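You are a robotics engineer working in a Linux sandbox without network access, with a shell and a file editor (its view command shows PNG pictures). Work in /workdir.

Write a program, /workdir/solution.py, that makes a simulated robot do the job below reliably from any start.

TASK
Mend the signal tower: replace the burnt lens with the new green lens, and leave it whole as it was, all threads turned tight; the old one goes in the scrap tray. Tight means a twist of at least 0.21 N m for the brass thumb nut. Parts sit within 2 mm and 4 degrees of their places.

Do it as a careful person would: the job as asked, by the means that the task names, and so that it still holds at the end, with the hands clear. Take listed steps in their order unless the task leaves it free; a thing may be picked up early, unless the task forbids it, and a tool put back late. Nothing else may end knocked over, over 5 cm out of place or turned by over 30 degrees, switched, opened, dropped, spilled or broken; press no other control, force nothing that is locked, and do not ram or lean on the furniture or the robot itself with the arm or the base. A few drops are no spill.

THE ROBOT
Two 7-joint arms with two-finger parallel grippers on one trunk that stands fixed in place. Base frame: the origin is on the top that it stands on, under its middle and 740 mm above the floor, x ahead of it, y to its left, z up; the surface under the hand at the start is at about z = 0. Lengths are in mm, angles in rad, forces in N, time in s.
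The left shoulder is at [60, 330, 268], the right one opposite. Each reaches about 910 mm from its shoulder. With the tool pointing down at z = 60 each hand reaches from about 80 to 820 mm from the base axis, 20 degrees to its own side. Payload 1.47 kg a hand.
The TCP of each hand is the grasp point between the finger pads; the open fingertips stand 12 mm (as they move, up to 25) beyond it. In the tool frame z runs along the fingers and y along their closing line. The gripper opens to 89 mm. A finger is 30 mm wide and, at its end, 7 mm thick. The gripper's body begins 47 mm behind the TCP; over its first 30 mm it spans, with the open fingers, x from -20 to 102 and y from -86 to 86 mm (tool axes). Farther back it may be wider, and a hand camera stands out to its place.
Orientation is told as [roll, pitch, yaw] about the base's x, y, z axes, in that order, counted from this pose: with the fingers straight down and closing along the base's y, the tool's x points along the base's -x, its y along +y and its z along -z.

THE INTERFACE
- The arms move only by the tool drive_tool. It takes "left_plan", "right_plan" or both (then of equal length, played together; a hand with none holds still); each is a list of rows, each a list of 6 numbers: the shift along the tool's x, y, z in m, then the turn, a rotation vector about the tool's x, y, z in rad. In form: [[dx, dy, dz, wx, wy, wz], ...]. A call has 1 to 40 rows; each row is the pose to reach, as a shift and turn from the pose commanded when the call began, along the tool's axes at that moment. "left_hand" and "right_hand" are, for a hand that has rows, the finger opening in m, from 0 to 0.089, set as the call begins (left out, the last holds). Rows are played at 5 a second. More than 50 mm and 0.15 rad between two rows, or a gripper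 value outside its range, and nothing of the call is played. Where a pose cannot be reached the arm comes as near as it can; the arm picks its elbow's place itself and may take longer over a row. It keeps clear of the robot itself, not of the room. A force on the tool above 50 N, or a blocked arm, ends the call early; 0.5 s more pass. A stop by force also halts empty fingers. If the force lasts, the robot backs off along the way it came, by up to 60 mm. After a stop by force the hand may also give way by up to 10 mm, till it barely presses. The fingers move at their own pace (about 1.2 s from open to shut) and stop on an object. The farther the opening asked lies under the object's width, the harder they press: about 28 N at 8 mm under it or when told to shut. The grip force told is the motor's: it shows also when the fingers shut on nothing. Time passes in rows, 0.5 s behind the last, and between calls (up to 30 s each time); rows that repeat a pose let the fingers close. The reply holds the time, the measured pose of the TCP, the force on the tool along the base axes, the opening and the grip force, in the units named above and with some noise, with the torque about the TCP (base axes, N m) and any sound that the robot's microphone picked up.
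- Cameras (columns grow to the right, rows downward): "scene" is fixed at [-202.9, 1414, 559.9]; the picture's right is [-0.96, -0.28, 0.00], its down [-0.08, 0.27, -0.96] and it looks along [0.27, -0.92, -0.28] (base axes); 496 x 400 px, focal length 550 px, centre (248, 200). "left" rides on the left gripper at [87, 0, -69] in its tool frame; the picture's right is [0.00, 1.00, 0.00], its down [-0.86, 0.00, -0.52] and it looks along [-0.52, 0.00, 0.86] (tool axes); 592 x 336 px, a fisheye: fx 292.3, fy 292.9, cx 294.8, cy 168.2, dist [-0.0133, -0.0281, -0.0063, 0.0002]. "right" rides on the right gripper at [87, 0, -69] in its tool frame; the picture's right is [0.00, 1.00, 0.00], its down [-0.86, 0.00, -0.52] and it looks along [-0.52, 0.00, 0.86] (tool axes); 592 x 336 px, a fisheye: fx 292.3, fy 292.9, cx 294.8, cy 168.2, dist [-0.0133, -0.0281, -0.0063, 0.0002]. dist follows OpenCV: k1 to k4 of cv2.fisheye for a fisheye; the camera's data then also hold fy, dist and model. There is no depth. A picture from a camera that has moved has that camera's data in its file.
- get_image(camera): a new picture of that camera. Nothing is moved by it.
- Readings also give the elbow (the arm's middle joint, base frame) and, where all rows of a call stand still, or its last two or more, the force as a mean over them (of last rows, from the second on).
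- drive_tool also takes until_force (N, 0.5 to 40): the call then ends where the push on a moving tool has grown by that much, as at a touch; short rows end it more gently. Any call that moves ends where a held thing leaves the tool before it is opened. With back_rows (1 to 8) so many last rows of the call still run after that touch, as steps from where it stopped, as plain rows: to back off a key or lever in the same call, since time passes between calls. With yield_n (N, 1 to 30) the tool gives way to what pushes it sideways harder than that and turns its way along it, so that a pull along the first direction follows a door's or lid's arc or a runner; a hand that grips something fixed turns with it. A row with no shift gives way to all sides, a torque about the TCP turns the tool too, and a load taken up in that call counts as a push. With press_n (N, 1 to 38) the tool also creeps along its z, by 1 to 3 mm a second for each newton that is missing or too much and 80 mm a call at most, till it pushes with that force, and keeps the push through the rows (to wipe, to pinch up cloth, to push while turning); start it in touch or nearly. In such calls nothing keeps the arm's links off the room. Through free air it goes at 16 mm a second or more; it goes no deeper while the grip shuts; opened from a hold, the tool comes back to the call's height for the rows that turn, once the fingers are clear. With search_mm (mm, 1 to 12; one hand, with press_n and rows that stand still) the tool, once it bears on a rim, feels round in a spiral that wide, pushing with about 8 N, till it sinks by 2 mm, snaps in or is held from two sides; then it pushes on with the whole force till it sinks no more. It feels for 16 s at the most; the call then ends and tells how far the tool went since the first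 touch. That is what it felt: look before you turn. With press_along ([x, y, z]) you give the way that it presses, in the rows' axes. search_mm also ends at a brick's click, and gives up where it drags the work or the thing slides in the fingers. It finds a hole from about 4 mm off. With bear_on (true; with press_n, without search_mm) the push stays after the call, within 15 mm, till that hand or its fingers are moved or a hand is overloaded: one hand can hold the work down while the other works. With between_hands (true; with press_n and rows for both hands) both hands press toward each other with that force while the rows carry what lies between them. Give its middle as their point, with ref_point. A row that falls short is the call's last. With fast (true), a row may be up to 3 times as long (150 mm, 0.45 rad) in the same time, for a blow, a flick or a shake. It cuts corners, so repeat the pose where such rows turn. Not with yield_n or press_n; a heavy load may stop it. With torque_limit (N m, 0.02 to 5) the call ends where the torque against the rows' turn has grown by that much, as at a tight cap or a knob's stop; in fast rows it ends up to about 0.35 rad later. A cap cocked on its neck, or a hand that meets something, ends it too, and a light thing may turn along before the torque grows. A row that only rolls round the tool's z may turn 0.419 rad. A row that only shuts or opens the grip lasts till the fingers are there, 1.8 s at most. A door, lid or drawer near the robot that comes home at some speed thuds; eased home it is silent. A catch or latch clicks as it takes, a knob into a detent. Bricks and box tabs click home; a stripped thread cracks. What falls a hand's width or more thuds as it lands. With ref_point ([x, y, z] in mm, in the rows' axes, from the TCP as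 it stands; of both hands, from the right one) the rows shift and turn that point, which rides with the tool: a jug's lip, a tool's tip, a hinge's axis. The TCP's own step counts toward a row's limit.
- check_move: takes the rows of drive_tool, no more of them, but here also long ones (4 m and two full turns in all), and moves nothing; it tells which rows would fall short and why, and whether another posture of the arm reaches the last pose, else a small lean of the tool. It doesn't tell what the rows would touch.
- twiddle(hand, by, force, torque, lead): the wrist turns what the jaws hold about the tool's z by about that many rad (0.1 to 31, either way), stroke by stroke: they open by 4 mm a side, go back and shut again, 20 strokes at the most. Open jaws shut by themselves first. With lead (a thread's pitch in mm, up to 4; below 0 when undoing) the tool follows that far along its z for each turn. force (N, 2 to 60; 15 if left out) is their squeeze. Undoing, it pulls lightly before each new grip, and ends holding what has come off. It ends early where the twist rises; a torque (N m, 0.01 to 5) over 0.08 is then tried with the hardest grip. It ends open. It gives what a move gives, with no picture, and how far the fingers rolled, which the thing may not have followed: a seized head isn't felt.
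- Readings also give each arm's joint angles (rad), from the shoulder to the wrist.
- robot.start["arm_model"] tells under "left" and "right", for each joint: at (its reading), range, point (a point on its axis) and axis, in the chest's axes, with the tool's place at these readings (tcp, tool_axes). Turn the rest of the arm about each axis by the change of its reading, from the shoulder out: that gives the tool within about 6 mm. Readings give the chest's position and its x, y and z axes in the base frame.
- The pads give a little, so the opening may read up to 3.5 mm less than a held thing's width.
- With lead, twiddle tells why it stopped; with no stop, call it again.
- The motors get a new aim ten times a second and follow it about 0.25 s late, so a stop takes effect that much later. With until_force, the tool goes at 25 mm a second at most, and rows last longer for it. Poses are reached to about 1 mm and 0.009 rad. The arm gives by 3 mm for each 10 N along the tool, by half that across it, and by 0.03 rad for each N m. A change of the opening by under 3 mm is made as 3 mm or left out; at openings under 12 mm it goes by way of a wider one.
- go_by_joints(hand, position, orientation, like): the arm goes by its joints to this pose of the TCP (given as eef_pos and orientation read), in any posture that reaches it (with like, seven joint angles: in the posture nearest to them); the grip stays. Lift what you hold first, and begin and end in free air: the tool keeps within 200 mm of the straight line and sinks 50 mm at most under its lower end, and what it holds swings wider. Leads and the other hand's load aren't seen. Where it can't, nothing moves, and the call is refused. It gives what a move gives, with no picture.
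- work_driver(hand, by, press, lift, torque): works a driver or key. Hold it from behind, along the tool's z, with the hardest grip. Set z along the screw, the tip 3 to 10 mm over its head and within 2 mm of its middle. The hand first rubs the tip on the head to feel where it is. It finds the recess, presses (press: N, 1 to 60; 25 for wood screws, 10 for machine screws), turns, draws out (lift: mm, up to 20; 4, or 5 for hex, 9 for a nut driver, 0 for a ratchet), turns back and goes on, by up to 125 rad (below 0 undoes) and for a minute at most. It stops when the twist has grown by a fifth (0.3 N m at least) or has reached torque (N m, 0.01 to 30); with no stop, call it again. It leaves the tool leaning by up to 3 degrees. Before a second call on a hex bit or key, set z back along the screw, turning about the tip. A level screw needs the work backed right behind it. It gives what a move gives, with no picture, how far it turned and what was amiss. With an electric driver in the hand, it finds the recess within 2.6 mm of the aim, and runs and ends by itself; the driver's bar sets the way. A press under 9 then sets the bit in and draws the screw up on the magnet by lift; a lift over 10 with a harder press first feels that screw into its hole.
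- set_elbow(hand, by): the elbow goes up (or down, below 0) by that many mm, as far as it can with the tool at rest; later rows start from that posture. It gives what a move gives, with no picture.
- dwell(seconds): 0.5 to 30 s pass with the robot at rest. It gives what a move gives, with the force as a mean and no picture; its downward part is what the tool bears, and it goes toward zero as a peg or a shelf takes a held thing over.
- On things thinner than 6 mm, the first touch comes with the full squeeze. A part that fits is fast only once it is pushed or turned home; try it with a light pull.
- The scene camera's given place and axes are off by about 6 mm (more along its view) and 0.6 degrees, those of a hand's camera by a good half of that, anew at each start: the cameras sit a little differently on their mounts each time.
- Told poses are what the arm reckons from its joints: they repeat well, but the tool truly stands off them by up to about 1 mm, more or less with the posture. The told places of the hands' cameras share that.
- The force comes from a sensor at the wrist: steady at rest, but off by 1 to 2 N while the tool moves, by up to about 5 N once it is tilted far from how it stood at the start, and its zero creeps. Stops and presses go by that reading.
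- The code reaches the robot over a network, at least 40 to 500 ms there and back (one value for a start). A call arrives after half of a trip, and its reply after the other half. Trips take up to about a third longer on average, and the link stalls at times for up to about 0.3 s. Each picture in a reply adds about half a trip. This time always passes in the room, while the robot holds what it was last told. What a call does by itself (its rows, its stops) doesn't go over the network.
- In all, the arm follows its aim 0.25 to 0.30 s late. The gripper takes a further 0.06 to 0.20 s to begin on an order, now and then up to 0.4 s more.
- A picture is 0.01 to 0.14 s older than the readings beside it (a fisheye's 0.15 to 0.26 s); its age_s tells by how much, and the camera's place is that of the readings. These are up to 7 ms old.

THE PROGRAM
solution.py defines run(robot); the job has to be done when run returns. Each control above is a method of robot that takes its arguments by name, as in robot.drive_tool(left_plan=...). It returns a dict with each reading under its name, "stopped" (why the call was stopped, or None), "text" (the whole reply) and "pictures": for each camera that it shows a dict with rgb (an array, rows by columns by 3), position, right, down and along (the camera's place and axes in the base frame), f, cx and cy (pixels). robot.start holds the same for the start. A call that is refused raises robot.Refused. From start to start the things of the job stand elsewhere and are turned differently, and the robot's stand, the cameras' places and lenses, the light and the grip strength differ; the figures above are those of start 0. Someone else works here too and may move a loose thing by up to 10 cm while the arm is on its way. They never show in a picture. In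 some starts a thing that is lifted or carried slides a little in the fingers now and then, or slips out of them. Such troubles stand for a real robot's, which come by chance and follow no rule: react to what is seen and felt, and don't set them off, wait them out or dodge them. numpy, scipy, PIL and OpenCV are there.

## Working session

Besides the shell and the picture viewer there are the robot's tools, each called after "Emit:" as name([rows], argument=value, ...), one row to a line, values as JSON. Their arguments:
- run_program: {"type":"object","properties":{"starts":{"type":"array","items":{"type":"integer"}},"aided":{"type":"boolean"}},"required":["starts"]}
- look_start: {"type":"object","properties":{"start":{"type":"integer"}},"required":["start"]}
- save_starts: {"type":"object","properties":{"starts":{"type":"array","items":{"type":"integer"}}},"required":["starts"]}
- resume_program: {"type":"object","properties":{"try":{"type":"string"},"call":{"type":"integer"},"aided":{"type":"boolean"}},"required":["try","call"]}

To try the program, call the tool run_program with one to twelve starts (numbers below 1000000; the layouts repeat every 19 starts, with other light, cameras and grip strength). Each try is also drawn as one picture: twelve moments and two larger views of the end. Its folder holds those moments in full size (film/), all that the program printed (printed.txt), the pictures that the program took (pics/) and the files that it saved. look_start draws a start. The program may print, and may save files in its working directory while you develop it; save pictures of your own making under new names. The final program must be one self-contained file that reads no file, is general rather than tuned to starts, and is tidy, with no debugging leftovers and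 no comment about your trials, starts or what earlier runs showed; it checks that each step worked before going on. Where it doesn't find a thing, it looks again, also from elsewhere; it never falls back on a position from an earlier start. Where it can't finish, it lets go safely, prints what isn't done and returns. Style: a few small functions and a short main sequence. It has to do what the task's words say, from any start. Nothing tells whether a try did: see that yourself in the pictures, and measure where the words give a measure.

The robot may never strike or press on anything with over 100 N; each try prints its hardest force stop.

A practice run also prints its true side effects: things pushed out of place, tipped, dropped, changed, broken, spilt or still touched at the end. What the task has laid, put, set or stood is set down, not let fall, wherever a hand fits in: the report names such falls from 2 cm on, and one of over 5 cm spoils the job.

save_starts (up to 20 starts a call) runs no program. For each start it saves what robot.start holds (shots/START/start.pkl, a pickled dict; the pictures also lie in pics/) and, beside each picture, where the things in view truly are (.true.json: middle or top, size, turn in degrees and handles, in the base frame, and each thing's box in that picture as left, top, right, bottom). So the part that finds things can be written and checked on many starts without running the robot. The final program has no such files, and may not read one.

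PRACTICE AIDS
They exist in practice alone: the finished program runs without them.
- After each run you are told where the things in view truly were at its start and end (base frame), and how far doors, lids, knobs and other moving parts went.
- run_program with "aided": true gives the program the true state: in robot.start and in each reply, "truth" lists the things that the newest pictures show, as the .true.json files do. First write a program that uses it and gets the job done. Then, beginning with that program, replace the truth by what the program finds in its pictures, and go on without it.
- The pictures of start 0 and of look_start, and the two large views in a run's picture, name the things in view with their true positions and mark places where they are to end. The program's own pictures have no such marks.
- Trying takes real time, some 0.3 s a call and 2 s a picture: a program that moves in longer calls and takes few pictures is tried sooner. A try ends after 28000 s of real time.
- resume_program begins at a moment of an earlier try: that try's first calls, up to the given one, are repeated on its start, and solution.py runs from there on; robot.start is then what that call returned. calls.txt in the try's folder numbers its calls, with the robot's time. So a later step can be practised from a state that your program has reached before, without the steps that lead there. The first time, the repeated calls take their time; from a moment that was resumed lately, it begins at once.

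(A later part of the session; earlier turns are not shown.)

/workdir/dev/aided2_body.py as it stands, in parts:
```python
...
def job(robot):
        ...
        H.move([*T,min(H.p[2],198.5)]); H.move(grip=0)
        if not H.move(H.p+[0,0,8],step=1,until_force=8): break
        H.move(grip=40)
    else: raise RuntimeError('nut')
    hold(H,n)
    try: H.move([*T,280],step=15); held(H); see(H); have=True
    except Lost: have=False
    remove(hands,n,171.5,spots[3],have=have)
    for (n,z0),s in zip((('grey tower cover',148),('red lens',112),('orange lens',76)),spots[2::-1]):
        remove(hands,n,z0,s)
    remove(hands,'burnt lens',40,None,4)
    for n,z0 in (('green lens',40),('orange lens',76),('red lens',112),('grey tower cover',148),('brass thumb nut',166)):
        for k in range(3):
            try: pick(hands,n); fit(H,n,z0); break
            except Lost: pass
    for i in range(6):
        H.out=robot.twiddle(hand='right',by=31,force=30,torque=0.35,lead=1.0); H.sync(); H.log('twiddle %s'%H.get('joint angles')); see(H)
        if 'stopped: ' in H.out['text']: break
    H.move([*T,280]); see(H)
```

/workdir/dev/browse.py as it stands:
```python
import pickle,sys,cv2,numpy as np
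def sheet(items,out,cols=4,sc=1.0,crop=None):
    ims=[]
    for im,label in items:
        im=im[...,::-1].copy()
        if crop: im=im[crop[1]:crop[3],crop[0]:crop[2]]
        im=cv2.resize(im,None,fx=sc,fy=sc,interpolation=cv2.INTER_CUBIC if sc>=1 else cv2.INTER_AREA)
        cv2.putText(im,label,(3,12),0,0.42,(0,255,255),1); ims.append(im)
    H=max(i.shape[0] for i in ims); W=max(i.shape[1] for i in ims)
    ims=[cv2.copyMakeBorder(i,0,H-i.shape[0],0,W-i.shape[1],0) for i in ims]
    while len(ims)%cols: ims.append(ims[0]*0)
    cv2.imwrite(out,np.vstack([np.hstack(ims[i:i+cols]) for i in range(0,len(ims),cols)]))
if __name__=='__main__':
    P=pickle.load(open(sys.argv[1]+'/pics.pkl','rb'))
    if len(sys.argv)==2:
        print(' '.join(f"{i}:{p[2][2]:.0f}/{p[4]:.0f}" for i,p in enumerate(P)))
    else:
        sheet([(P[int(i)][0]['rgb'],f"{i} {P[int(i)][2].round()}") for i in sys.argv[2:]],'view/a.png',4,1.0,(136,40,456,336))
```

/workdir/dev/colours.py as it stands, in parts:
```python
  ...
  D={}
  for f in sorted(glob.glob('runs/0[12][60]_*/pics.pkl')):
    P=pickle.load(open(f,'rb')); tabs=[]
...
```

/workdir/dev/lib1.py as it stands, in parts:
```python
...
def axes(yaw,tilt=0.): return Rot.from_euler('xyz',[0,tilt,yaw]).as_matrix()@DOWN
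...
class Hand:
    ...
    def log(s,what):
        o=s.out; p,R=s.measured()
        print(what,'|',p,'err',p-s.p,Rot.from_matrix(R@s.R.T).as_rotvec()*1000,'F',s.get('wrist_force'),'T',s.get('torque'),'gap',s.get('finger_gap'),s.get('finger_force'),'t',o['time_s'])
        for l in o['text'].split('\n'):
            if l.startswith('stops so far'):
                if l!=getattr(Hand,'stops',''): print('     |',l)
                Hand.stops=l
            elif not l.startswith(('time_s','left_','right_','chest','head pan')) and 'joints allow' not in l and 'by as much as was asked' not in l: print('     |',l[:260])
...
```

View /workdir/runs/021_start46/film.png

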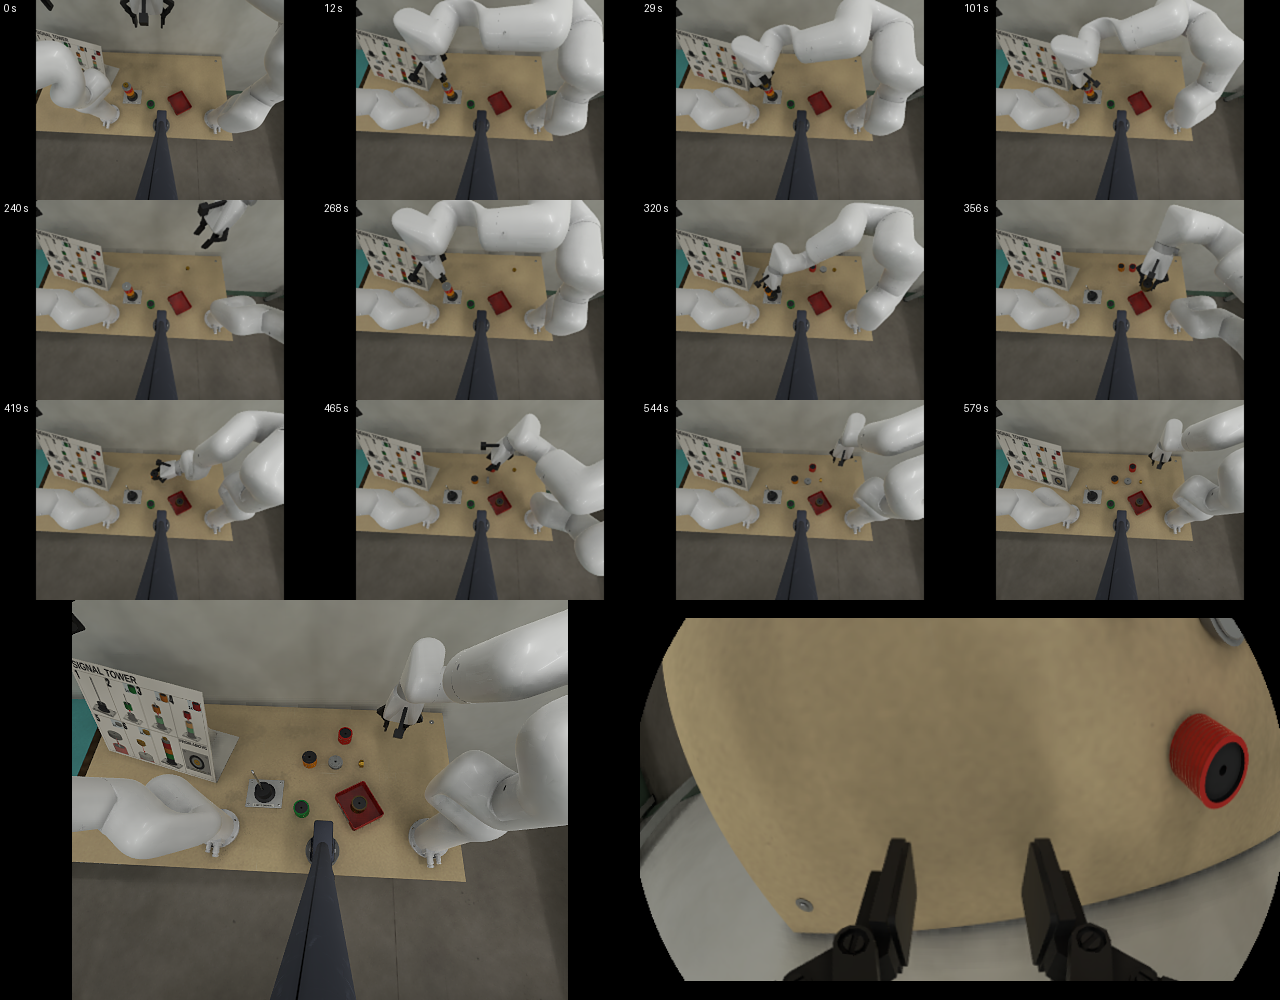

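```bash
cd /workdir; grep -n -E "RESULT|=====|\| .*(stop|heard|reach)|TOUCH|^\{" runs/021_start46/log.txt | cut -c1-230; echo; tail -32 runs/021_start46/log.txt | cut -c1-200; python3 dev/browse.py runs/021_start46
```

```text
2:===== orange lens
10:{'name': 'orange lens', 'centre': [310.0, 60.0, 86.0], 'size': [50.0, 50.0, 40.0], 'yaw': -180.0, 'tilt': 90, 'foot_top_z': [50.0, 121.0]}
15:RESULT {'name': 'orange lens', 'centre': [310.0, 61.0, 24.0], 'size': [50.0, 50.0, 40.0], 'yaw': 180.0, 'tilt': 90, 'foot_top_z': [-11.0, 60.0]}
35:{'name': 'orange lens', 'centre': [311.0, 58.0, 81.0], 'size': [50.0, 50.0, 40.0], 'yaw': 136.0, 'tilt': 180, 'foot_top_z': [61.0, 100.0]}
40:RESULT {'name': 'orange lens', 'centre': [311.0, 58.0, 20.0], 'size': [50.0, 50.0, 40.0], 'yaw': 136.0, 'tilt': 180, 'foot_top_z': [0.0, 40.0]}
53:===== grey tower cover
61:{'name': 'grey tower cover', 'centre': [310.0, -31.0, 85.0], 'size': [50.0, 50.0, 18.0], 'yaw': -179.0, 'tilt': 90, 'foot_top_z': [50.0, 121.0]}
66:RESULT {'name': 'grey tower cover', 'centre': [309.0, -31.0, 24.0], 'size': [50.0, 50.0, 18.0], 'yaw': -180.0, 'tilt': 90, 'foot_top_z': [-11.0, 60.0]}
86:{'name': 'grey tower cover', 'centre': [310.0, -32.0, 70.0], 'size': [50.0, 50.0, 18.0], 'yaw': 135.0, 'tilt': 180, 'foot_top_z': [61.0, 79.0]}
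91:RESULT {'name': 'grey tower cover', 'centre': [310.0, -32.0, 70.0], 'size': [50.0, 50.0, 18.0], 'yaw': 135.0, 'tilt': 180, 'foot_top_z': [61.0, 79.0]}
104:===== brass thumb nut
112:{'name': 'brass thumb nut', 'centre': [410.0, -219.0, 8.0], 'size': [28.0, 27.0, 15.0], 'yaw': -16.0, 'tilt': 0, 'foot_top_z': [0.0, 15.0]}
117:RESULT {'name': 'brass thumb nut', 'centre': [410.0, -219.0, 8.0], 'size': [28.0, 27.0, 15.0], 'yaw': -16.0, 'tilt': 0, 'foot_top_z': [0.0, 15.0]}
134:TOUCH
138:{'name': 'brass thumb nut', 'centre': [410.0, -219.0, 8.0], 'size': [28.0, 27.0, 15.0], 'yaw': -16.0, 'tilt': 0, 'foot_top_z': [0.0, 15.0]}
141:     | stops so far: 1, the hardest at 52 N
142:     | stopped in row 2 (right hand): the force on the tool passed its limit at 52 N (the readings are from after the stop); the commanded pose is now the measured one
145:RESULT {'name': 'brass thumb nut', 'centre': [410.0, -219.0, 8.0], 'size': [28.0, 27.0, 15.0], 'yaw': -16.0, 'tilt': 0, 'foot_top_z': [0.0, 15.0]}

move | [ 410.5 -219.    94.8] err [ 0.5  0.  -0.2] [ 4.  2. -1.] F [0.3, -0.1, -0.3] T [0.03, 0.06, 0.0] gap 43.5 0.1 t 540.3
move | [ 410.7 -219.3  119.8] err [ 0.7 -0.3 -0.2] [ 2.  2. -1.] F [1.0, 0.2, -0.2] T [-0.03, 0.15, 0.0] gap 43.5 0.1 t 541.5
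move | [ 410.5 -219.   119.9] err [ 0.5  0.  -0.1] [2.74 3.53 6.  ] F [0.7, 0.4, -0.4] T [-0.06, 0.12, -0.01] gap 43.5 0.1 t 544.1
move | [ 411.  -219.5   95. ] err [ 1.  -0.5  0. ] [2.95 4.51 2.99] F [0.9, 0.5, -0.1] T [-0.07, 0.14, 0.0] gap 43.5 0.1 t 545.4
move | [ 410.6 -219.9  130. ] err [ 0.6 -0.9  0. ] [2.36 1.57 3.  ] F [0.7, 0.1, -0.5] T [0.0, 0.12, -0.02] gap 43.5 0.1 t 546.3
move | [ 410.1 -198.4  129.5] err [ 0.12 -0.36 -0.5 ] [1.   1.69 2.92] F [0.9, 0.8, -0.1] T [-0.1, 0.13, -0.08] gap 43.5 0.0 t 549.1
move | [ 410.4 -198.9   61.2] err [ 0.42 -0.86  0.5 ] [-0.01  2.53  3.38] F [0.8, 0.9, 0.1] T [-0.09, 0.12, -0.06] gap 43.5 0.0 t 550.2
move | [ 410.7 -198.2   35.9] err [ 0.72 -0.16 15.2 ] [4.98 3.4  5.85] F [0.5, 0.8, 0.7] T [-0.02, 0.12, -0.02] gap 43.5 0.1 t 552.3
TOUCH
move | [ 410.2 -198.1   35.9] err [-0.5  0.1  0. ] [ 1.    0.01 -4.  ] F [0.6, 0.5, -0.3] T [-0.07, 0.1, -0.05] gap 0.0 21.3 t 553.9
move | [ 409.9 -197.7   81.4] err [-0.08  0.34  0.7 ] [ 1.01 -1.68 -2.93] F [0.6, 0.9, 0.0] T [-0.09, 0.09, -0.06] gap 0.0 21.3 t 555.1
move | [ 319.7 -131.8   88.4] err [-0.31  0.88 -0.07] [-0.99 -3.79 -2.89] F [-0.4, -0.6, -1.0] T [0.16, -0.02, -0.06] gap 0.0 21.3 t 558.3
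{'name': 'brass thumb nut', 'centre': [410.0, -219.0, 8.0], 'size': [28.0, 27.0, 15.0], 'yaw': -16.0, 'tilt': 0, 'foot_top_z': [0.0, 15.0]}
move | [ 327.1 -132.4   52.5] err [ 7.09  0.28 12.03] [ 19.13 -13.12  -3.17] F [0.9, -0.6, 43.4] T [0.67, 0.09, -0.14] gap 0.0 21.2 t 559.5
move | [ 329.3 -132.7   52.3] err [ 9.29 -0.02 29.83] [ 25.16 -14.56  -3.75] F [0.6, 0.4, 2.0] T [0.11, -0.01, -0.04] gap 2.4 0.7 t 560.5
     | stops so far: 1, the hardest at 52 N
     | stopped in row 2 (right hand): the force on the tool passed its limit at 52 N (the readings are from after the stop); the commanded pose is now the measured one
move | [ 327.5 -132.8   52.6] err [-1.8 -0.1  0.3] [ 0.89  8.31 -0.32] F [-0.6, -0.5, 0.7] T [0.2, 0.03, -0.04] gap 44.0 0.6 t 562.0
move | [ 327.9 -132.3  122.2] err [-1.4  0.4 -0.1] [-6.1   5.64  1.38] F [-0.9, -0.1, -0.6] T [0.09, -0.06, -0.12] gap 44.0 0.2 t 563.0
RESULT {'name': 'brass thumb nut', 'centre': [410.0, -219.0, 8.0], 'size': [28.0, 27.0, 15.0], 'yaw': -16.0, 'tilt': 0, 'foot_top_z': [0.0, 15.0]}
move | [ 327.8 -132.5  122.2] err [-1.5  0.2 -0.1] [-0.1   6.23  0.26] F [-0.7, -0.4, -0.8] T [0.12, -0.05, -0.12] gap 44.0 0.1 t 564.0
move | [ 408.5 -218.9  219.6] err [-1.5  0.1 -0.4] [ 4.01  4.33 -3.51] F [0.3, 0.2, -0.7] T [0.02, 0.05, 0.01] gap 44.0 0.1 t 565.5
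move | [ 408.5 -218.8  219.4] err [-1.5  0.2 -0.6] [ 4.01  4.33 -1.51] F [0.3, 0.2, -0.7] T [0.02, 0.05, 0.0] gap 44.0 0.0 t 566.7
move | [ 408.5 -218.8  219.4] err [-1.5  0.2 -0.6] [ 4.   2.6 -2.5] F [0.3, 0.4, -0.6] T [0.0, 0.04, 0.01] gap 44.0 0.1 t 567.7
move | [ 408.6 -218.8  119.8] err [-1.4  0.2 -0.2] [2.   1.74 4.  ] F [-0.1, -0.1, -0.1] T [0.02, -0.02, -0.02] gap 44.0 0.1 t 568.9
move | [ 408.6 -218.7   94.3] err [-1.4  0.3 -0.7] [ 0. -0.  1.] F [0.5, -0.1, -0.6] T [0.06, 0.06, 0.02] gap 44.0 0.0 t 570.2
move | [ 409.  -218.6  120.2] err [-1.   0.4  0.2] [-2.   -1.74  0.01] F [0.3, 0.1, -0.7] T [0.05, 0.03, 0.0] gap 44.0 0.0 t 571.2
move | [ 408.8 -219.1  119.7] err [-1.2 -0.1 -0.3] [-0.01  2.    5.  ] F [0.5, 0.7, -0.3] T [-0.08, 0.07, 0.0] gap 44.0 0.1 t 572.7
move | [ 409.  -218.6   95. ] err [-1.   0.4  0. ] [0.99 2.   5.  ] F [0.7, 0.5, -0.3] T [-0.07, 0.11, 0.0] gap 44.0 0.1 t 573.9
move | [ 408.3 -219.1  120. ] err [-1.7 -0.1  0. ] [0. 0. 5.] F [0.7, 0.5, -0.1] T [-0.07, 0.11, -0.02] gap 44.0 0.1 t 574.9
move | [ 408.5 -219.1  119.7] err [-1.5 -0.1 -0.3] [0.4  1.96 1.  ] F [0.3, 0.4, -0.6] T [-0.05, 0.06, -0.01] gap 44.0 0.1 t 577.5
move | [ 408.4 -218.5   94.9] err [-1.6  0.5 -0.1] [ 0.4   1.96 -2.  ] F [0.2, 0.1, 0.1] T [-0.01, 0.04, -0.01] gap 44.0 0.1 t 578.8
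0:300/66 1:92/48 2:85/48 3:95/66 4:220/66 5:95/66 6:95/66 7:95/66 8:95/48 9:90/48 10:100/66 11:220/66 12:95/66 13:95/66 14:95/66 15:90/48 16:85/48 17:95/66 18:220/66 19:95/66 20:95/66 21:95/66 22:95/48 23:87/48 24:96/66 25:220/66 26:95/66 27:95/66 28:95/66 29:92/28 30:75/28 31:96/44 32:220/44 33:95/44 34:95/44 35:95/44 36:81/0 37:88/0 38:122/44 39:220/44 40:95/44 41:95/44 42:95/44
```

```bash
cd /workdir; python3 dev/browse.py runs/021_start46 1 4 5 6 7 11 12 13 18 19 20 26
```

```text
(no output)
```

View /workdir/view/a.png

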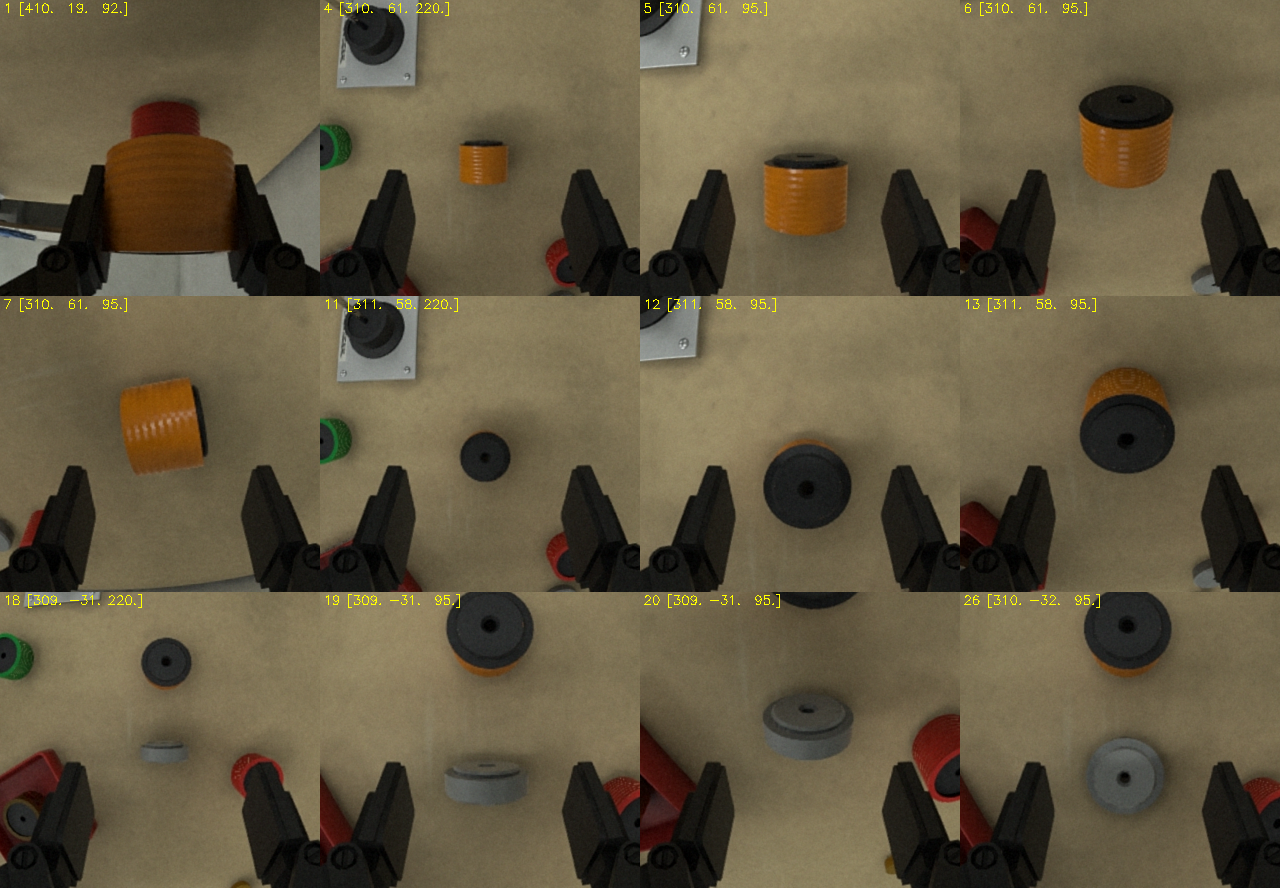

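```bash
cd /workdir; python3 dev/browse.py runs/020_start47 | cut -c1-1500; python3 - <<'E'
import pickle,sys; sys.path.insert(0,'dev')
from browse import sheet
P=pickle.load(open('runs/020_start47/pics.pkl','rb'))
print(P[0][0].keys(), len(P))
E
```

```text
0:400/89 1:400/89 2:400/89 3:225/40 4:225/40 5:225/40 6:193/40 7:202/27 8:280/27 9:280/27 10:62/27 11:25/40 12:280/40 13:220/66 14:176/66 15:176/48 16:220/48 17:280/48 18:280/48 19:64/48 20:28/66 21:280/66 22:220/66 23:147/66 24:147/48 25:220/48 26:280/48 27:280/48 28:70/48 29:35/66 30:280/66 31:220/66 32:111/66 33:111/48 34:220/48 35:280/48 36:280/48 37:70/48 38:35/66 39:280/66 40:220/66 41:75/66 42:75/48 43:220/48 44:280/48 45:280/48 46:74/48 47:39/66 48:280/66 49:280/66 50:95/66 51:35/66 52:35/48 53:280/48 54:280/48 55:218/48 56:75/48 57:75/66 58:280/66 59:280/66 60:95/66 61:35/66 62:35/48 63:280/48 64:280/48 65:218/48 66:112/48 67:112/66 68:280/66 69:280/66 70:95/66 71:35/66 72:35/48 73:280/48 74:280/48 75:219/48 76:148/48 77:148/66 78:280/66 79:280/66 80:88/66 81:28/66 82:28/48 83:280/48 84:280/48 85:213/48 86:178/48 87:178/66 88:280/66 89:280/66 90:87/40 91:27/40 92:27/27 93:280/27 94:280/27 95:211/27 96:200/27 97:196/41 98:193/41 99:192/41 100:280/41
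dict_keys(['position', 'right', 'down', 'along', 'f', 'cx', 'cy', 'fy', 'dist', 'model', 'age_s', 'rgb']) 101
```

```bash
cd /workdir; python3 - <<'E'
import pickle,sys; sys.path.insert(0,'dev')
from browse import sheet
P=pickle.load(open('runs/020_start47/pics.pkl','rb'))
sheet([(P[i][0]['rgb'],str(i)) for i in (3,8,11,16,22,25,40,43,50,55,80,90)],'view/a.png',4,1.6,(196,120,396,336))
E
```

```text
(no output)
```

View /workdir/view/a.png

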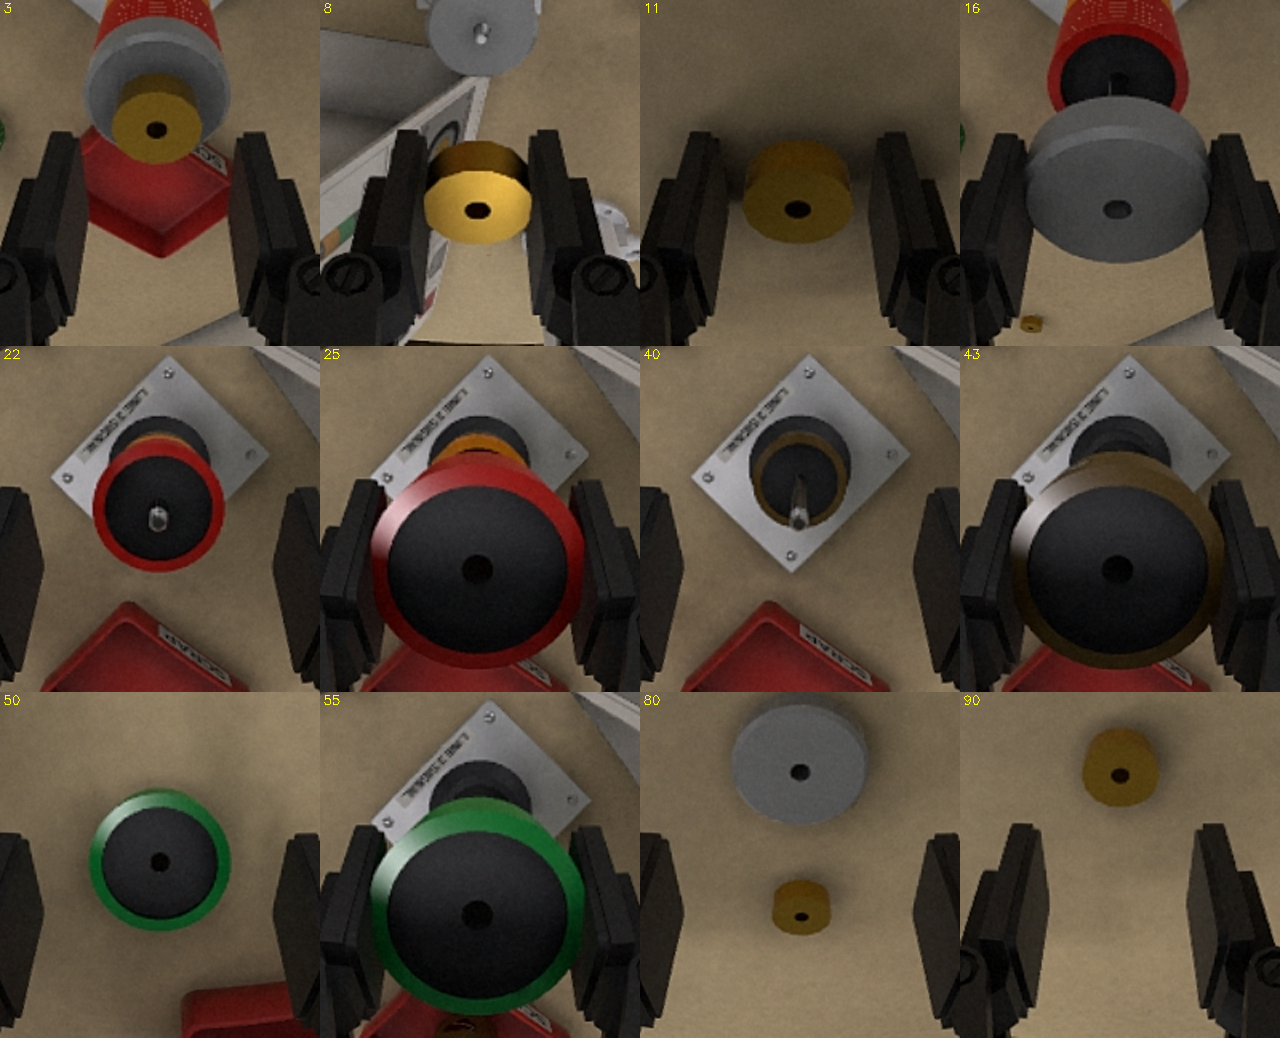

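```bash
cd /workdir; nproc; free -g | head -2; cat > dev/vis0.py <<'E'
import numpy as np, cv2, pickle, glob, functools
np.set_printoptions(precision=2,suppress=True,linewidth=200)
UP=np.array([0.,0,1])
def lens(c): return [(0,-20,'black'),(20,-20,'black'),(20,-16,'black'),(25,-16,'black'),(25,-14,c),(25,20,c),(20.5,20,c),(20.5,16,'black'),(0,16,None)]
SHAPE={c:lens(c) for c in('burnt','orange','red','green')}
SHAPE['grey']=[(0,-9,'hole'),(3.5,-9,'grey'),(20,-9,'grey'),(20,-5,'grey'),(25,-5,'grey'),(25,9,'grey'),(3.5,9,'hole'),(0,9,None)]
SHAPE['brass']=[(0,-7.5,'hole'),(3,-7.5,'brass'),(13.8,-7.5,'brass'),(13.8,7.5,'brass'),(3,7.5,'hole'),(0,7.5,None)]
NAME={'burnt lens':'burnt','orange lens':'orange','red lens':'red','green lens':'green','grey tower cover':'grey','brass thumb nut':'brass'}
CL=['none','table','black','hole','grey','brass','burnt','orange','red','green','tray']
@functools.lru_cache(None)
def camera_rays(shape,f,fy,cx,cy,dist):
    v,u=np.indices(shape); x,y=(u-cx)/f,(v-cy)/fy; r=np.hypot(x,y)+1e-9
    t=np.linspace(0,1.4,400); a=np.interp(r,t*np.polyval([*dist[::-1],1],t*t),t)
    return np.stack([x/r*np.sin(a),y/r*np.sin(a),np.cos(a)],-1).astype(np.float32)
def feat(rgb):
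    l=np.log(rgb.astype(np.float32)+8); return np.stack([l[...,0]-l[...,1],l[...,2]-l[...,1],l.max(-1)],-1)
class View:
    def __init__(s,pic,p,R,gap,shift=np.zeros(3)):
        s.pic=pic; s.axes=np.array([pic['right'],pic['down'],pic['along']]); s.eye=np.array(pic['position'])+shift@s.axes
        s.local=camera_rays(pic['rgb'].shape[:2],pic['f'],pic['fy'],pic['cx'],pic['cy'],tuple(pic['dist']))
        s.rays=s.local@s.axes.astype(np.float32)
        s.feat=feat(pic['rgb'])
        m=(s.local[...,2]>0.56).astype(np.uint8)
        for g in(1,-1):
            pts=[(x,g*(gap/2+y),z) for x in(-17,17) for y,z in((-1,27),(10,27),(-1,-30),(40,-30))]
            cv2.fillConvexPoly(m,cv2.convexHull(s.project(p+np.array(pts)@R.T).astype(np.int32)),0)
        s.open=m>0
    def project(s,P):
        d=(P-s.eye)@s.axes.T; r=np.hypot(d[...,0],d[...,1])+1e-9; t=np.minimum(np.arctan2(r,d[...,2]),1.4)
        k=t*np.polyval([*s.pic['dist'][::-1],1],t*t)/r
        return np.stack([s.pic['cx']+s.pic['f']*k*d[...,0],s.pic['cy']+s.pic['fy']*k*d[...,1]],-1).astype(np.float32)
def paint(shape,centre,axis,eye,rays):
    o=eye-centre; oz,dz=o@axis,rays@axis
    a,b,c=1-dz*dz,rays@o-oz*dz,o@o-oz*oz
    near=np.full(len(rays),np.inf); col=np.zeros(len(rays),int)
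    with np.errstate(all='ignore'):
      for (r0,z0,name),(r1,z1,_) in zip(shape,shape[1:]):
        if z0==z1:
            t=(z0-oz)/dz; rr=(a*t+2*b)*t+c; hit=(rr-r0*r0)*(rr-r1*r1)<=0
        else:
            t=(-b-np.sign(z1-z0)*np.sqrt(b*b-a*(c-r0*r0)))/a; z=oz+t*dz; hit=(z-z0)*(z-z1)<=0
        hit&=t<near; near[hit]=t[hit]; col[hit]=CL.index(name)
    return col
def load(pat='runs/0[12][60]_*/pics.pkl'):
    for f in sorted(glob.glob(pat)): yield f[5:16],pickle.load(open(f,'rb'))
def table_ref(v):
    with np.errstate(all='ignore'): P=v.eye+v.rays*(-v.eye[2]/v.rays[...,2:])
    m=v.open&(P[...,0]>100)&(P[...,0]<500)&(P[...,1]>-400)&(P[...,1]<0)
    return np.median(v.feat[m],0)
E
cat > /tmp/stats.py <<'E'
import sys; sys.path.insert(0,'dev')
from vis0 import *
D={}
for name,P in load():
    V=[View(p[0],*p[2:]) for p in P]; ref=table_ref(V[0]); Ls=[]
    for v,(pic,tr,p,R,gap) in zip(V,P):
        f=v.feat-ref
        Q=v.eye+v.rays*(-v.eye[2]/np.minimum(v.rays[...,2:],-.01))
        tm=v.open&(Q[...,0]>-50)&(Q[...,0]<520)&(np.abs(Q[...,1])<400)&(np.abs(f[...,0])<.2)&(np.abs(f[...,1])<.17)
        if tm.sum()>5000: Ls.append(np.median(f[tm],0)); D.setdefault('table',[]).append(f[tm][::300])
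        for n,t in tr.items():
            if n not in NAME or t['tilt']>1: continue
            c=np.array(t['centre'])
            if np.linalg.norm(c-v.eye)>260: continue
            if any(m!=n and m in NAME and np.linalg.norm(np.subtract(u['centre'],v.eye))<np.linalg.norm(c-v.eye) and np.cross(np.subtract(u['centre'],v.eye),c-v.eye).__pow__(2).sum()**.5/np.linalg.norm(c-v.eye)<55 for m,u in tr.items()): continue
            d=(c-v.eye)/np.linalg.norm(c-v.eye); roi=(v.rays@d>np.cos(45/np.linalg.norm(c-v.eye)))&v.open
            lab=np.zeros(roi.shape,np.uint8); lab[roi]=paint(SHAPE[NAME[n]],c,UP,v.eye,v.rays[roi])
            for k in np.unique(lab)[1:]:
                m=cv2.erode((lab==k).astype(np.uint8),np.ones((9,9)))>0
                if m.sum(): D.setdefault(CL[k],[]).append(f[m][np.random.randint(0,m.sum(),30)])
    Ls=np.array(Ls); print(name,ref,Ls.min(0),Ls.max(0))
for n,v in D.items():
    v=np.concatenate(v); print(n.ljust(8),len(v),*[np.percentile(v[:,i],[2,10,50,90,98]) for i in range(3)])
import matplotlib; matplotlib.use('Agg'); import matplotlib.pyplot as plt
fig,ax=plt.subplots(1,3,figsize=(18,7))
for n,v in D.items():
    v=np.concatenate(v); v=v[np.random.randint(0,len(v),1500)]
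    c=dict(table='tan',black='k',hole='b',grey='c',brass='y',burnt='brown',orange='orange',red='r',green='g')[n]
    for a,(i,j) in zip(ax,((0,1),(0,2),(1,2))): a.plot(v[:,i],v[:,j],'.',ms=2,c=c); a.grid(True)
plt.tight_layout(); plt.savefig('view/a.png',dpi=80)
E
time python3 /tmp/stats.py
```

```text
2
               total        used        free      shared  buff/cache   available
Mem:               3           0           3           0           0           3
016_start38 [ 0.16 -0.28  4.98] [-0.01 -0.01 -0.11] [0.   0.01 0.2 ]
016_start39 [ 0.11 -0.26  4.91] [-0.01 -0.01 -0.2 ] [0.01 0.   0.16]
016_start40 [ 0.16 -0.31  4.93] [-0.01 -0.01 -0.17] [0.   0.01 0.1 ]
016_start42 [ 0.1  -0.26  4.89] [-0.01 -0.   -0.15] [0.01 0.01 0.16]
016_start43 [ 0.08 -0.21  4.95] [-0.01 -0.01 -0.21] [0.   0.01 0.11]
016_start44 [ 0.11 -0.23  5.  ] [-0.  -0.  -0.1] [0.   0.01 0.04]
020_start45 [ 0.1  -0.25  4.95] [-0.   -0.01 -0.26] [0.01 0.01 0.09]
020_start46 [ 0.09 -0.28  4.91] [-0.01 -0.01 -0.21] [0.   0.01 0.14]
020_start47 [ 0.13 -0.23  4.82] [-0.01 -0.   -0.18] [0.   0.01 0.2 ]
020_start48 [ 0.13 -0.32  4.89] [-0.01 -0.   -0.29] [0.   0.01 0.09]
020_start49 [ 0.1  -0.3   4.91] [-0.01 -0.01 -0.13] [0.   0.01 0.16]
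020_start50 [ 0.11 -0.26  4.88] [-0.01 -0.   -0.14] [0.01 0.01 0.21]
020_start51 [ 0.1  -0.25  4.98] [-0.01 -0.01 -0.2 ] [0.   0.01 0.15]
020_start52 [ 0.05 -0.2   4.9 ] [-0.01 -0.   -0.31] [0.   0.01 0.09]
020_start53 [ 0.12 -0.25  4.97] [-0.   -0.   -0.14] [0.   0.01 0.09]
020_start54 [ 0.09 -0.22  4.83] [-0.01 -0.01 -0.18] [0.   0.   0.08]
020_start55 [ 0.18 -0.34  4.96] [-0.01 -0.01 -0.19] [0.   0.01 0.09]
020_start56 [ 0.1  -0.26  5.12] [-0.   -0.01 -0.24] [0.01 0.01 0.16]
table    388268 [-0.08 -0.02 -0.    0.01  0.03] [-0.04 -0.02  0.    0.03  0.15] [-0.82 -0.28 -0.03  0.13  0.21]
brass    9660 [-0.04  0.09  0.13  0.23  0.29] [-1.21 -1.02 -0.8  -0.44  0.12] [-1.36 -0.81 -0.41 -0.02  0.41]
black    20850 [-0.24 -0.17 -0.11 -0.05  0.18] [-0.03  0.18  0.26  0.3   0.36] [-2.49 -2.15 -1.38 -0.9  -0.55]
green    4650 [-1.55 -1.35 -0.79 -0.15 -0.  ] [-0.62 -0.54 -0.41  0.1   0.26] [-2.35 -1.11 -0.56 -0.11  0.2 ]
grey     7560 [-0.16 -0.14 -0.12 -0.08 -0.01] [0.04 0.17 0.22 0.24 0.26] [-1.05 -0.82 -0.57 -0.29 -0.14]
hole     3210 [-0.18 -0.16 -0.12 -0.08  0.11] [-0.1   0.19  0.23  0.26  0.29] [-2.22 -1.8  -0.8  -0.06  0.33]
red      6900 [-0.13 -0.    0.8   1.32  1.47] [-0.2  -0.05  0.15  0.26  0.32] [-2.34 -1.03 -0.26  0.16  0.4 ]
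orange   6150 [-0.16 -0.03  0.33  0.41  0.45] [-1.3  -1.02 -0.46  0.2   0.31] [-2.48 -1.12 -0.25  0.27  0.45]
burnt    3690 [-0.16 -0.1   0.07  0.7   1.08] [-0.53 -0.39 -0.04  0.25  0.31] [-2.36 -1.56 -0.85 -0.21  0.16]Traceback (most recent call last):
  File "/tmp/stats.py", line 24, in <module>
    import matplotlib; matplotlib.use('Agg'); import matplotlib.pyplot as plt
    ^^^^^^^^^^^^^^^^^
ModuleNotFoundError: No module named 'matplotlib'

real	0m30.567s
user	0m27.996s
sys	0m2.600s
```

```bash
cd /workdir; cat > dev/vis1.py <<'E'
from vis0 import *
import vis0
from scipy.spatial.transform import Rotation as Rot
SHAPE['grey']=[(0,-9,'grey'),(20,-9,'grey'),(20,-5,'grey'),(25,-5,'grey'),(25,9,'grey'),(0,9,None)]
SHAPE['brass']=[(0,-7.5,'brass'),(13.8,-7.5,'brass'),(13.8,7.5,'brass'),(0,7.5,None)]
def lift(shape,z): return [(r,h+z,c) for r,h,c in shape]
def stack(*items):
    out=[]
    for n,z in items: out+=lift(SHAPE[n],z)
    return out
TOP=stack(('red',-41.5),('grey',-16.5),('brass',0))
BOX={'table':((-.09,.09),(-.1,.11),(-1.2,1)),'black':((-.35,.15),(.08,1),(-9,-.6)),'grey':((-.3,.05),(.11,1),(-1.15,.1)),
 'brass':((-.1,.32),(-9,-.33),(-9,9)),'burnt':((-.03,.3),(-.6,-.08),(-9,-.15)),'orange':((.2,.7),(-9,-.42),(-9,9)),'red':((.45,9),(-.4,9),(-9,9)),'green':((-9,-.33),(-9,.1),(-9,9))}
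def matches(v,ref):
    f=v.feat-ref; W=np.zeros((len(CL),*f.shape[:2]),np.float32)
    for n,box in BOX.items():
        lo,hi=np.array(box,np.float32).T
        W[CL.index(n)]=np.clip((np.minimum(f-lo,hi-f)/np.float32([.06,.06,.15])).min(-1),-1,1)*v.open
    v.W=W; return v
def paint(shape,centre,axis,eye,rays):
    o=eye-centre; oz,dz=o@axis,rays@axis
    a,b,c=1-dz*dz,rays@o-oz*dz,o@o-oz*oz
    near=np.full(len(rays),np.inf); col=np.zeros(len(rays),int)
    with np.errstate(all='ignore'):
      for (r0,z0,name),(r1,z1,_) in zip(shape,shape[1:]):
        if name is None: continue
        if z0==z1:
            t=(z0-oz)/dz; rr=(a*t+2*b)*t+c; hit=(rr-r0*r0)*(rr-r1*r1)<=0
        else:
            t=(-b-np.sign(z1-z0)*np.sqrt(b*b-a*(c-r0*r0)))/a; z=oz+t*dz; hit=(z-z0)*(z-z1)<=0
        hit&=t<near; near[hit]=t[hit]; col[hit]=CL.index(name)
    return col
def fit(views,shape,centre,axis,moves,step=4.,last=0.12,n=5000,margin=14):
    size=max(np.hypot(r,z) for r,z,_ in shape)+margin; data=[]
    for v in views:
        d=centre-v.eye; L=np.linalg.norm(d)
        idx=np.flatnonzero(v.open&(v.rays@(d/L).astype(np.float32)>np.cos(size/L)))
        idx=np.random.default_rng(0).permutation(idx)[:n]
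        data.append((v.eye,v.rays.reshape(-1,3)[idx].astype(float),v.W.reshape(len(CL),-1)[:,idx]))
    def score(c,a):
        tot=cnt=0
        for eye,rays,W in data:
            col=paint(shape,c,a,eye,rays); tot+=W[col,np.arange(len(col))].sum(); cnt+=np.count_nonzero(col)
        return tot,cnt,c,a
    best=score(np.array(centre,float),np.array(axis,float)); ev=0
    while step>=last:
        before=best[0]
        for m in moves:
            for s in(step,-step):
                a=best[3]+np.cross(s*m[3:],best[3]); t=score(best[2]+s*m[:3],a/np.linalg.norm(a)); ev+=1
                if t[0]>best[0]: best=t; break
        if best[0]<=before: step/=2
    return best[2],best[3],best[0]/max(best[1],1),ev
XY=np.eye(6)[:2]; XYZ=np.eye(6)[:3]
def overlay(v,shape,c,a,half=110):
    lab=paint(shape,c,a,v.eye,v.rays.reshape(-1,3).astype(float)).reshape(v.open.shape).astype(np.uint8)
    k=2; im=cv2.resize(v.pic['rgb'],None,fx=k,fy=k,interpolation=cv2.INTER_CUBIC); lab=cv2.resize(lab,None,fx=k,fy=k,interpolation=cv2.INTER_NEAREST)
    e=(lab!=np.roll(lab,1,0))|(lab!=np.roll(lab,1,1)); im[e]=(0,255,255)
    o=cv2.resize(v.open.astype(np.uint8),None,fx=k,fy=k,interpolation=cv2.INTER_NEAREST); im[(o!=np.roll(o,1,0))|(o!=np.roll(o,1,1))]=(255,0,255)
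    u=(v.project(c)*k).astype(int); h=int(half*1.45); im=cv2.copyMakeBorder(im,h,h,h,h,0); u=np.clip(u,0,[592*k,336*k])
    return im[u[1]:u[1]+2*h,u[0]:u[0]+2*h]
E
cat > /tmp/cal.py <<'E'
import sys,time; sys.path.insert(0,'dev')
from vis1 import *
from browse import sheet
S={}; ims=[]
for name,P in load():
    ref=table_ref(View(P[0][0],*P[0][2:])); T=np.r_[P[3][1]['brass thumb nut']['centre'][:2],173.5]
    t0=time.time(); A=[];b=[];q=[]
    for i in(3,4,5):
        v=matches(View(P[i][0],*P[i][2:]),ref); c,a,qq,ev=fit([v],TOP,T+[2,2,0],UP,XYZ); q.append(qq)
        A.append(np.c_[np.eye(3),-v.axes.T]); b.append(c)
        if i==3: ims.append((overlay(v,TOP,c,a),name))
    A=np.vstack(A); b=np.concatenate(b)
    A2=np.delete(A,2,1); b2=b-A[:,2]*173.5
    x=np.linalg.lstsq(A2,b2,rcond=None)[0]; S[name]=(x[2:],x[:2])
    print(name,'Terr',x[:2]-T[:2],'shift',x[2:],'res',np.abs(A2@x-b2).reshape(-1,3).max(0),'q',np.array(q),ev,round(time.time()-t0,1))
pickle.dump(S,open('/tmp/shift.pkl','wb')); sheet(ims[:12],'view/a.png',4)
E
python3 /tmp/cal.py
```

```text
016_start38 Terr [-0.43 -0.16] shift [-0.01  1.4   2.45] res [0.27 0.13 1.37] q [0.76 0.71 0.66] 58 0.4
016_start39 Terr [ 1.29 -0.93] shift [ 0.38  0.5  -2.96] res [0.47 0.36 2.04] q [0.8  0.73 0.71] 91 0.4
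016_start40 Terr [ 0.54 -0.88] shift [ 0.79 -2.05 -3.38] res [0.43 0.22 0.33] q [0.71 0.64 0.72] 69 0.3
016_start42 Terr [ 0.89 -0.07] shift [ 5.09  2.29 -4.36] res [0.31 0.51 1.83] q [0.79 0.73 0.73] 69 0.3
016_start43 Terr [0.24 0.48] shift [1.75 5.58 3.67] res [0.31 0.47 2.5 ] q [0.83 0.8  0.75] 51 0.3
016_start44 Terr [-0.44  0.1 ] shift [-2.51  0.51 -0.47] res [0.11 0.13 1.66] q [0.76 0.76 0.74] 53 0.3
020_start45 Terr [-0.35 -0.55] shift [ 2.21  0.84 -0.17] res [0.25 0.13 1.91] q [0.8  0.8  0.73] 67 0.3
020_start46 Terr [-0.12  0.71] shift [-4.81  0.05 -0.55] res [0.79 0.39 1.62] q [0.79 0.72 0.74] 79 0.4
020_start47 Terr [-0.64  0.6 ] shift [ 0.01  0.02 -3.01] res [0.3  0.58 0.84] q [0.76 0.79 0.79] 58 0.3
020_start48 Terr [ 0.24 -0.98] shift [-1.41 -2.32  0.15] res [0.42 0.31 1.29] q [0.73 0.76 0.72] 63 0.3
020_start49 Terr [-0.12 -0.23] shift [-2.35  1.48 -3.48] res [0.18 0.19 0.87] q [0.75 0.75 0.75] 64 0.3
020_start50 Terr [-1.19  0.1 ] shift [0.9  2.85 0.79] res [0.5  0.68 0.91] q [0.75 0.76 0.75] 47 0.3
020_start51 Terr [ 0.32 -0.68] shift [1.14 2.34 2.09] res [0.19 0.15 1.17] q [0.81 0.75 0.73] 58 0.3
020_start52 Terr [ 1.41 -0.33] shift [-1.45  5.9  -2.68] res [0.34 0.42 0.83] q [0.58 0.6  0.69] 64 0.3
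020_start53 Terr [-0.67 -0.4 ] shift [-1.99  0.3   0.09] res [0.31 0.35 0.92] q [0.74 0.75 0.75] 47 0.3
020_start54 Terr [ 0.25 -0.74] shift [5.96 2.39 1.53] res [0.16 0.3  0.68] q [0.81 0.76 0.79] 56 0.3
020_start55 Terr [ 0.41 -0.11] shift [-1.84  0.86 -2.11] res [0.9  0.58 5.  ] q [0.7  0.66 0.65] 73 0.3
020_start56 Terr [-0.57 -0.69] shift [ 1.34 -2.61  0.67] res [1.12 0.98 4.91] q [0.75 0.73 0.75] 51 0.3
```

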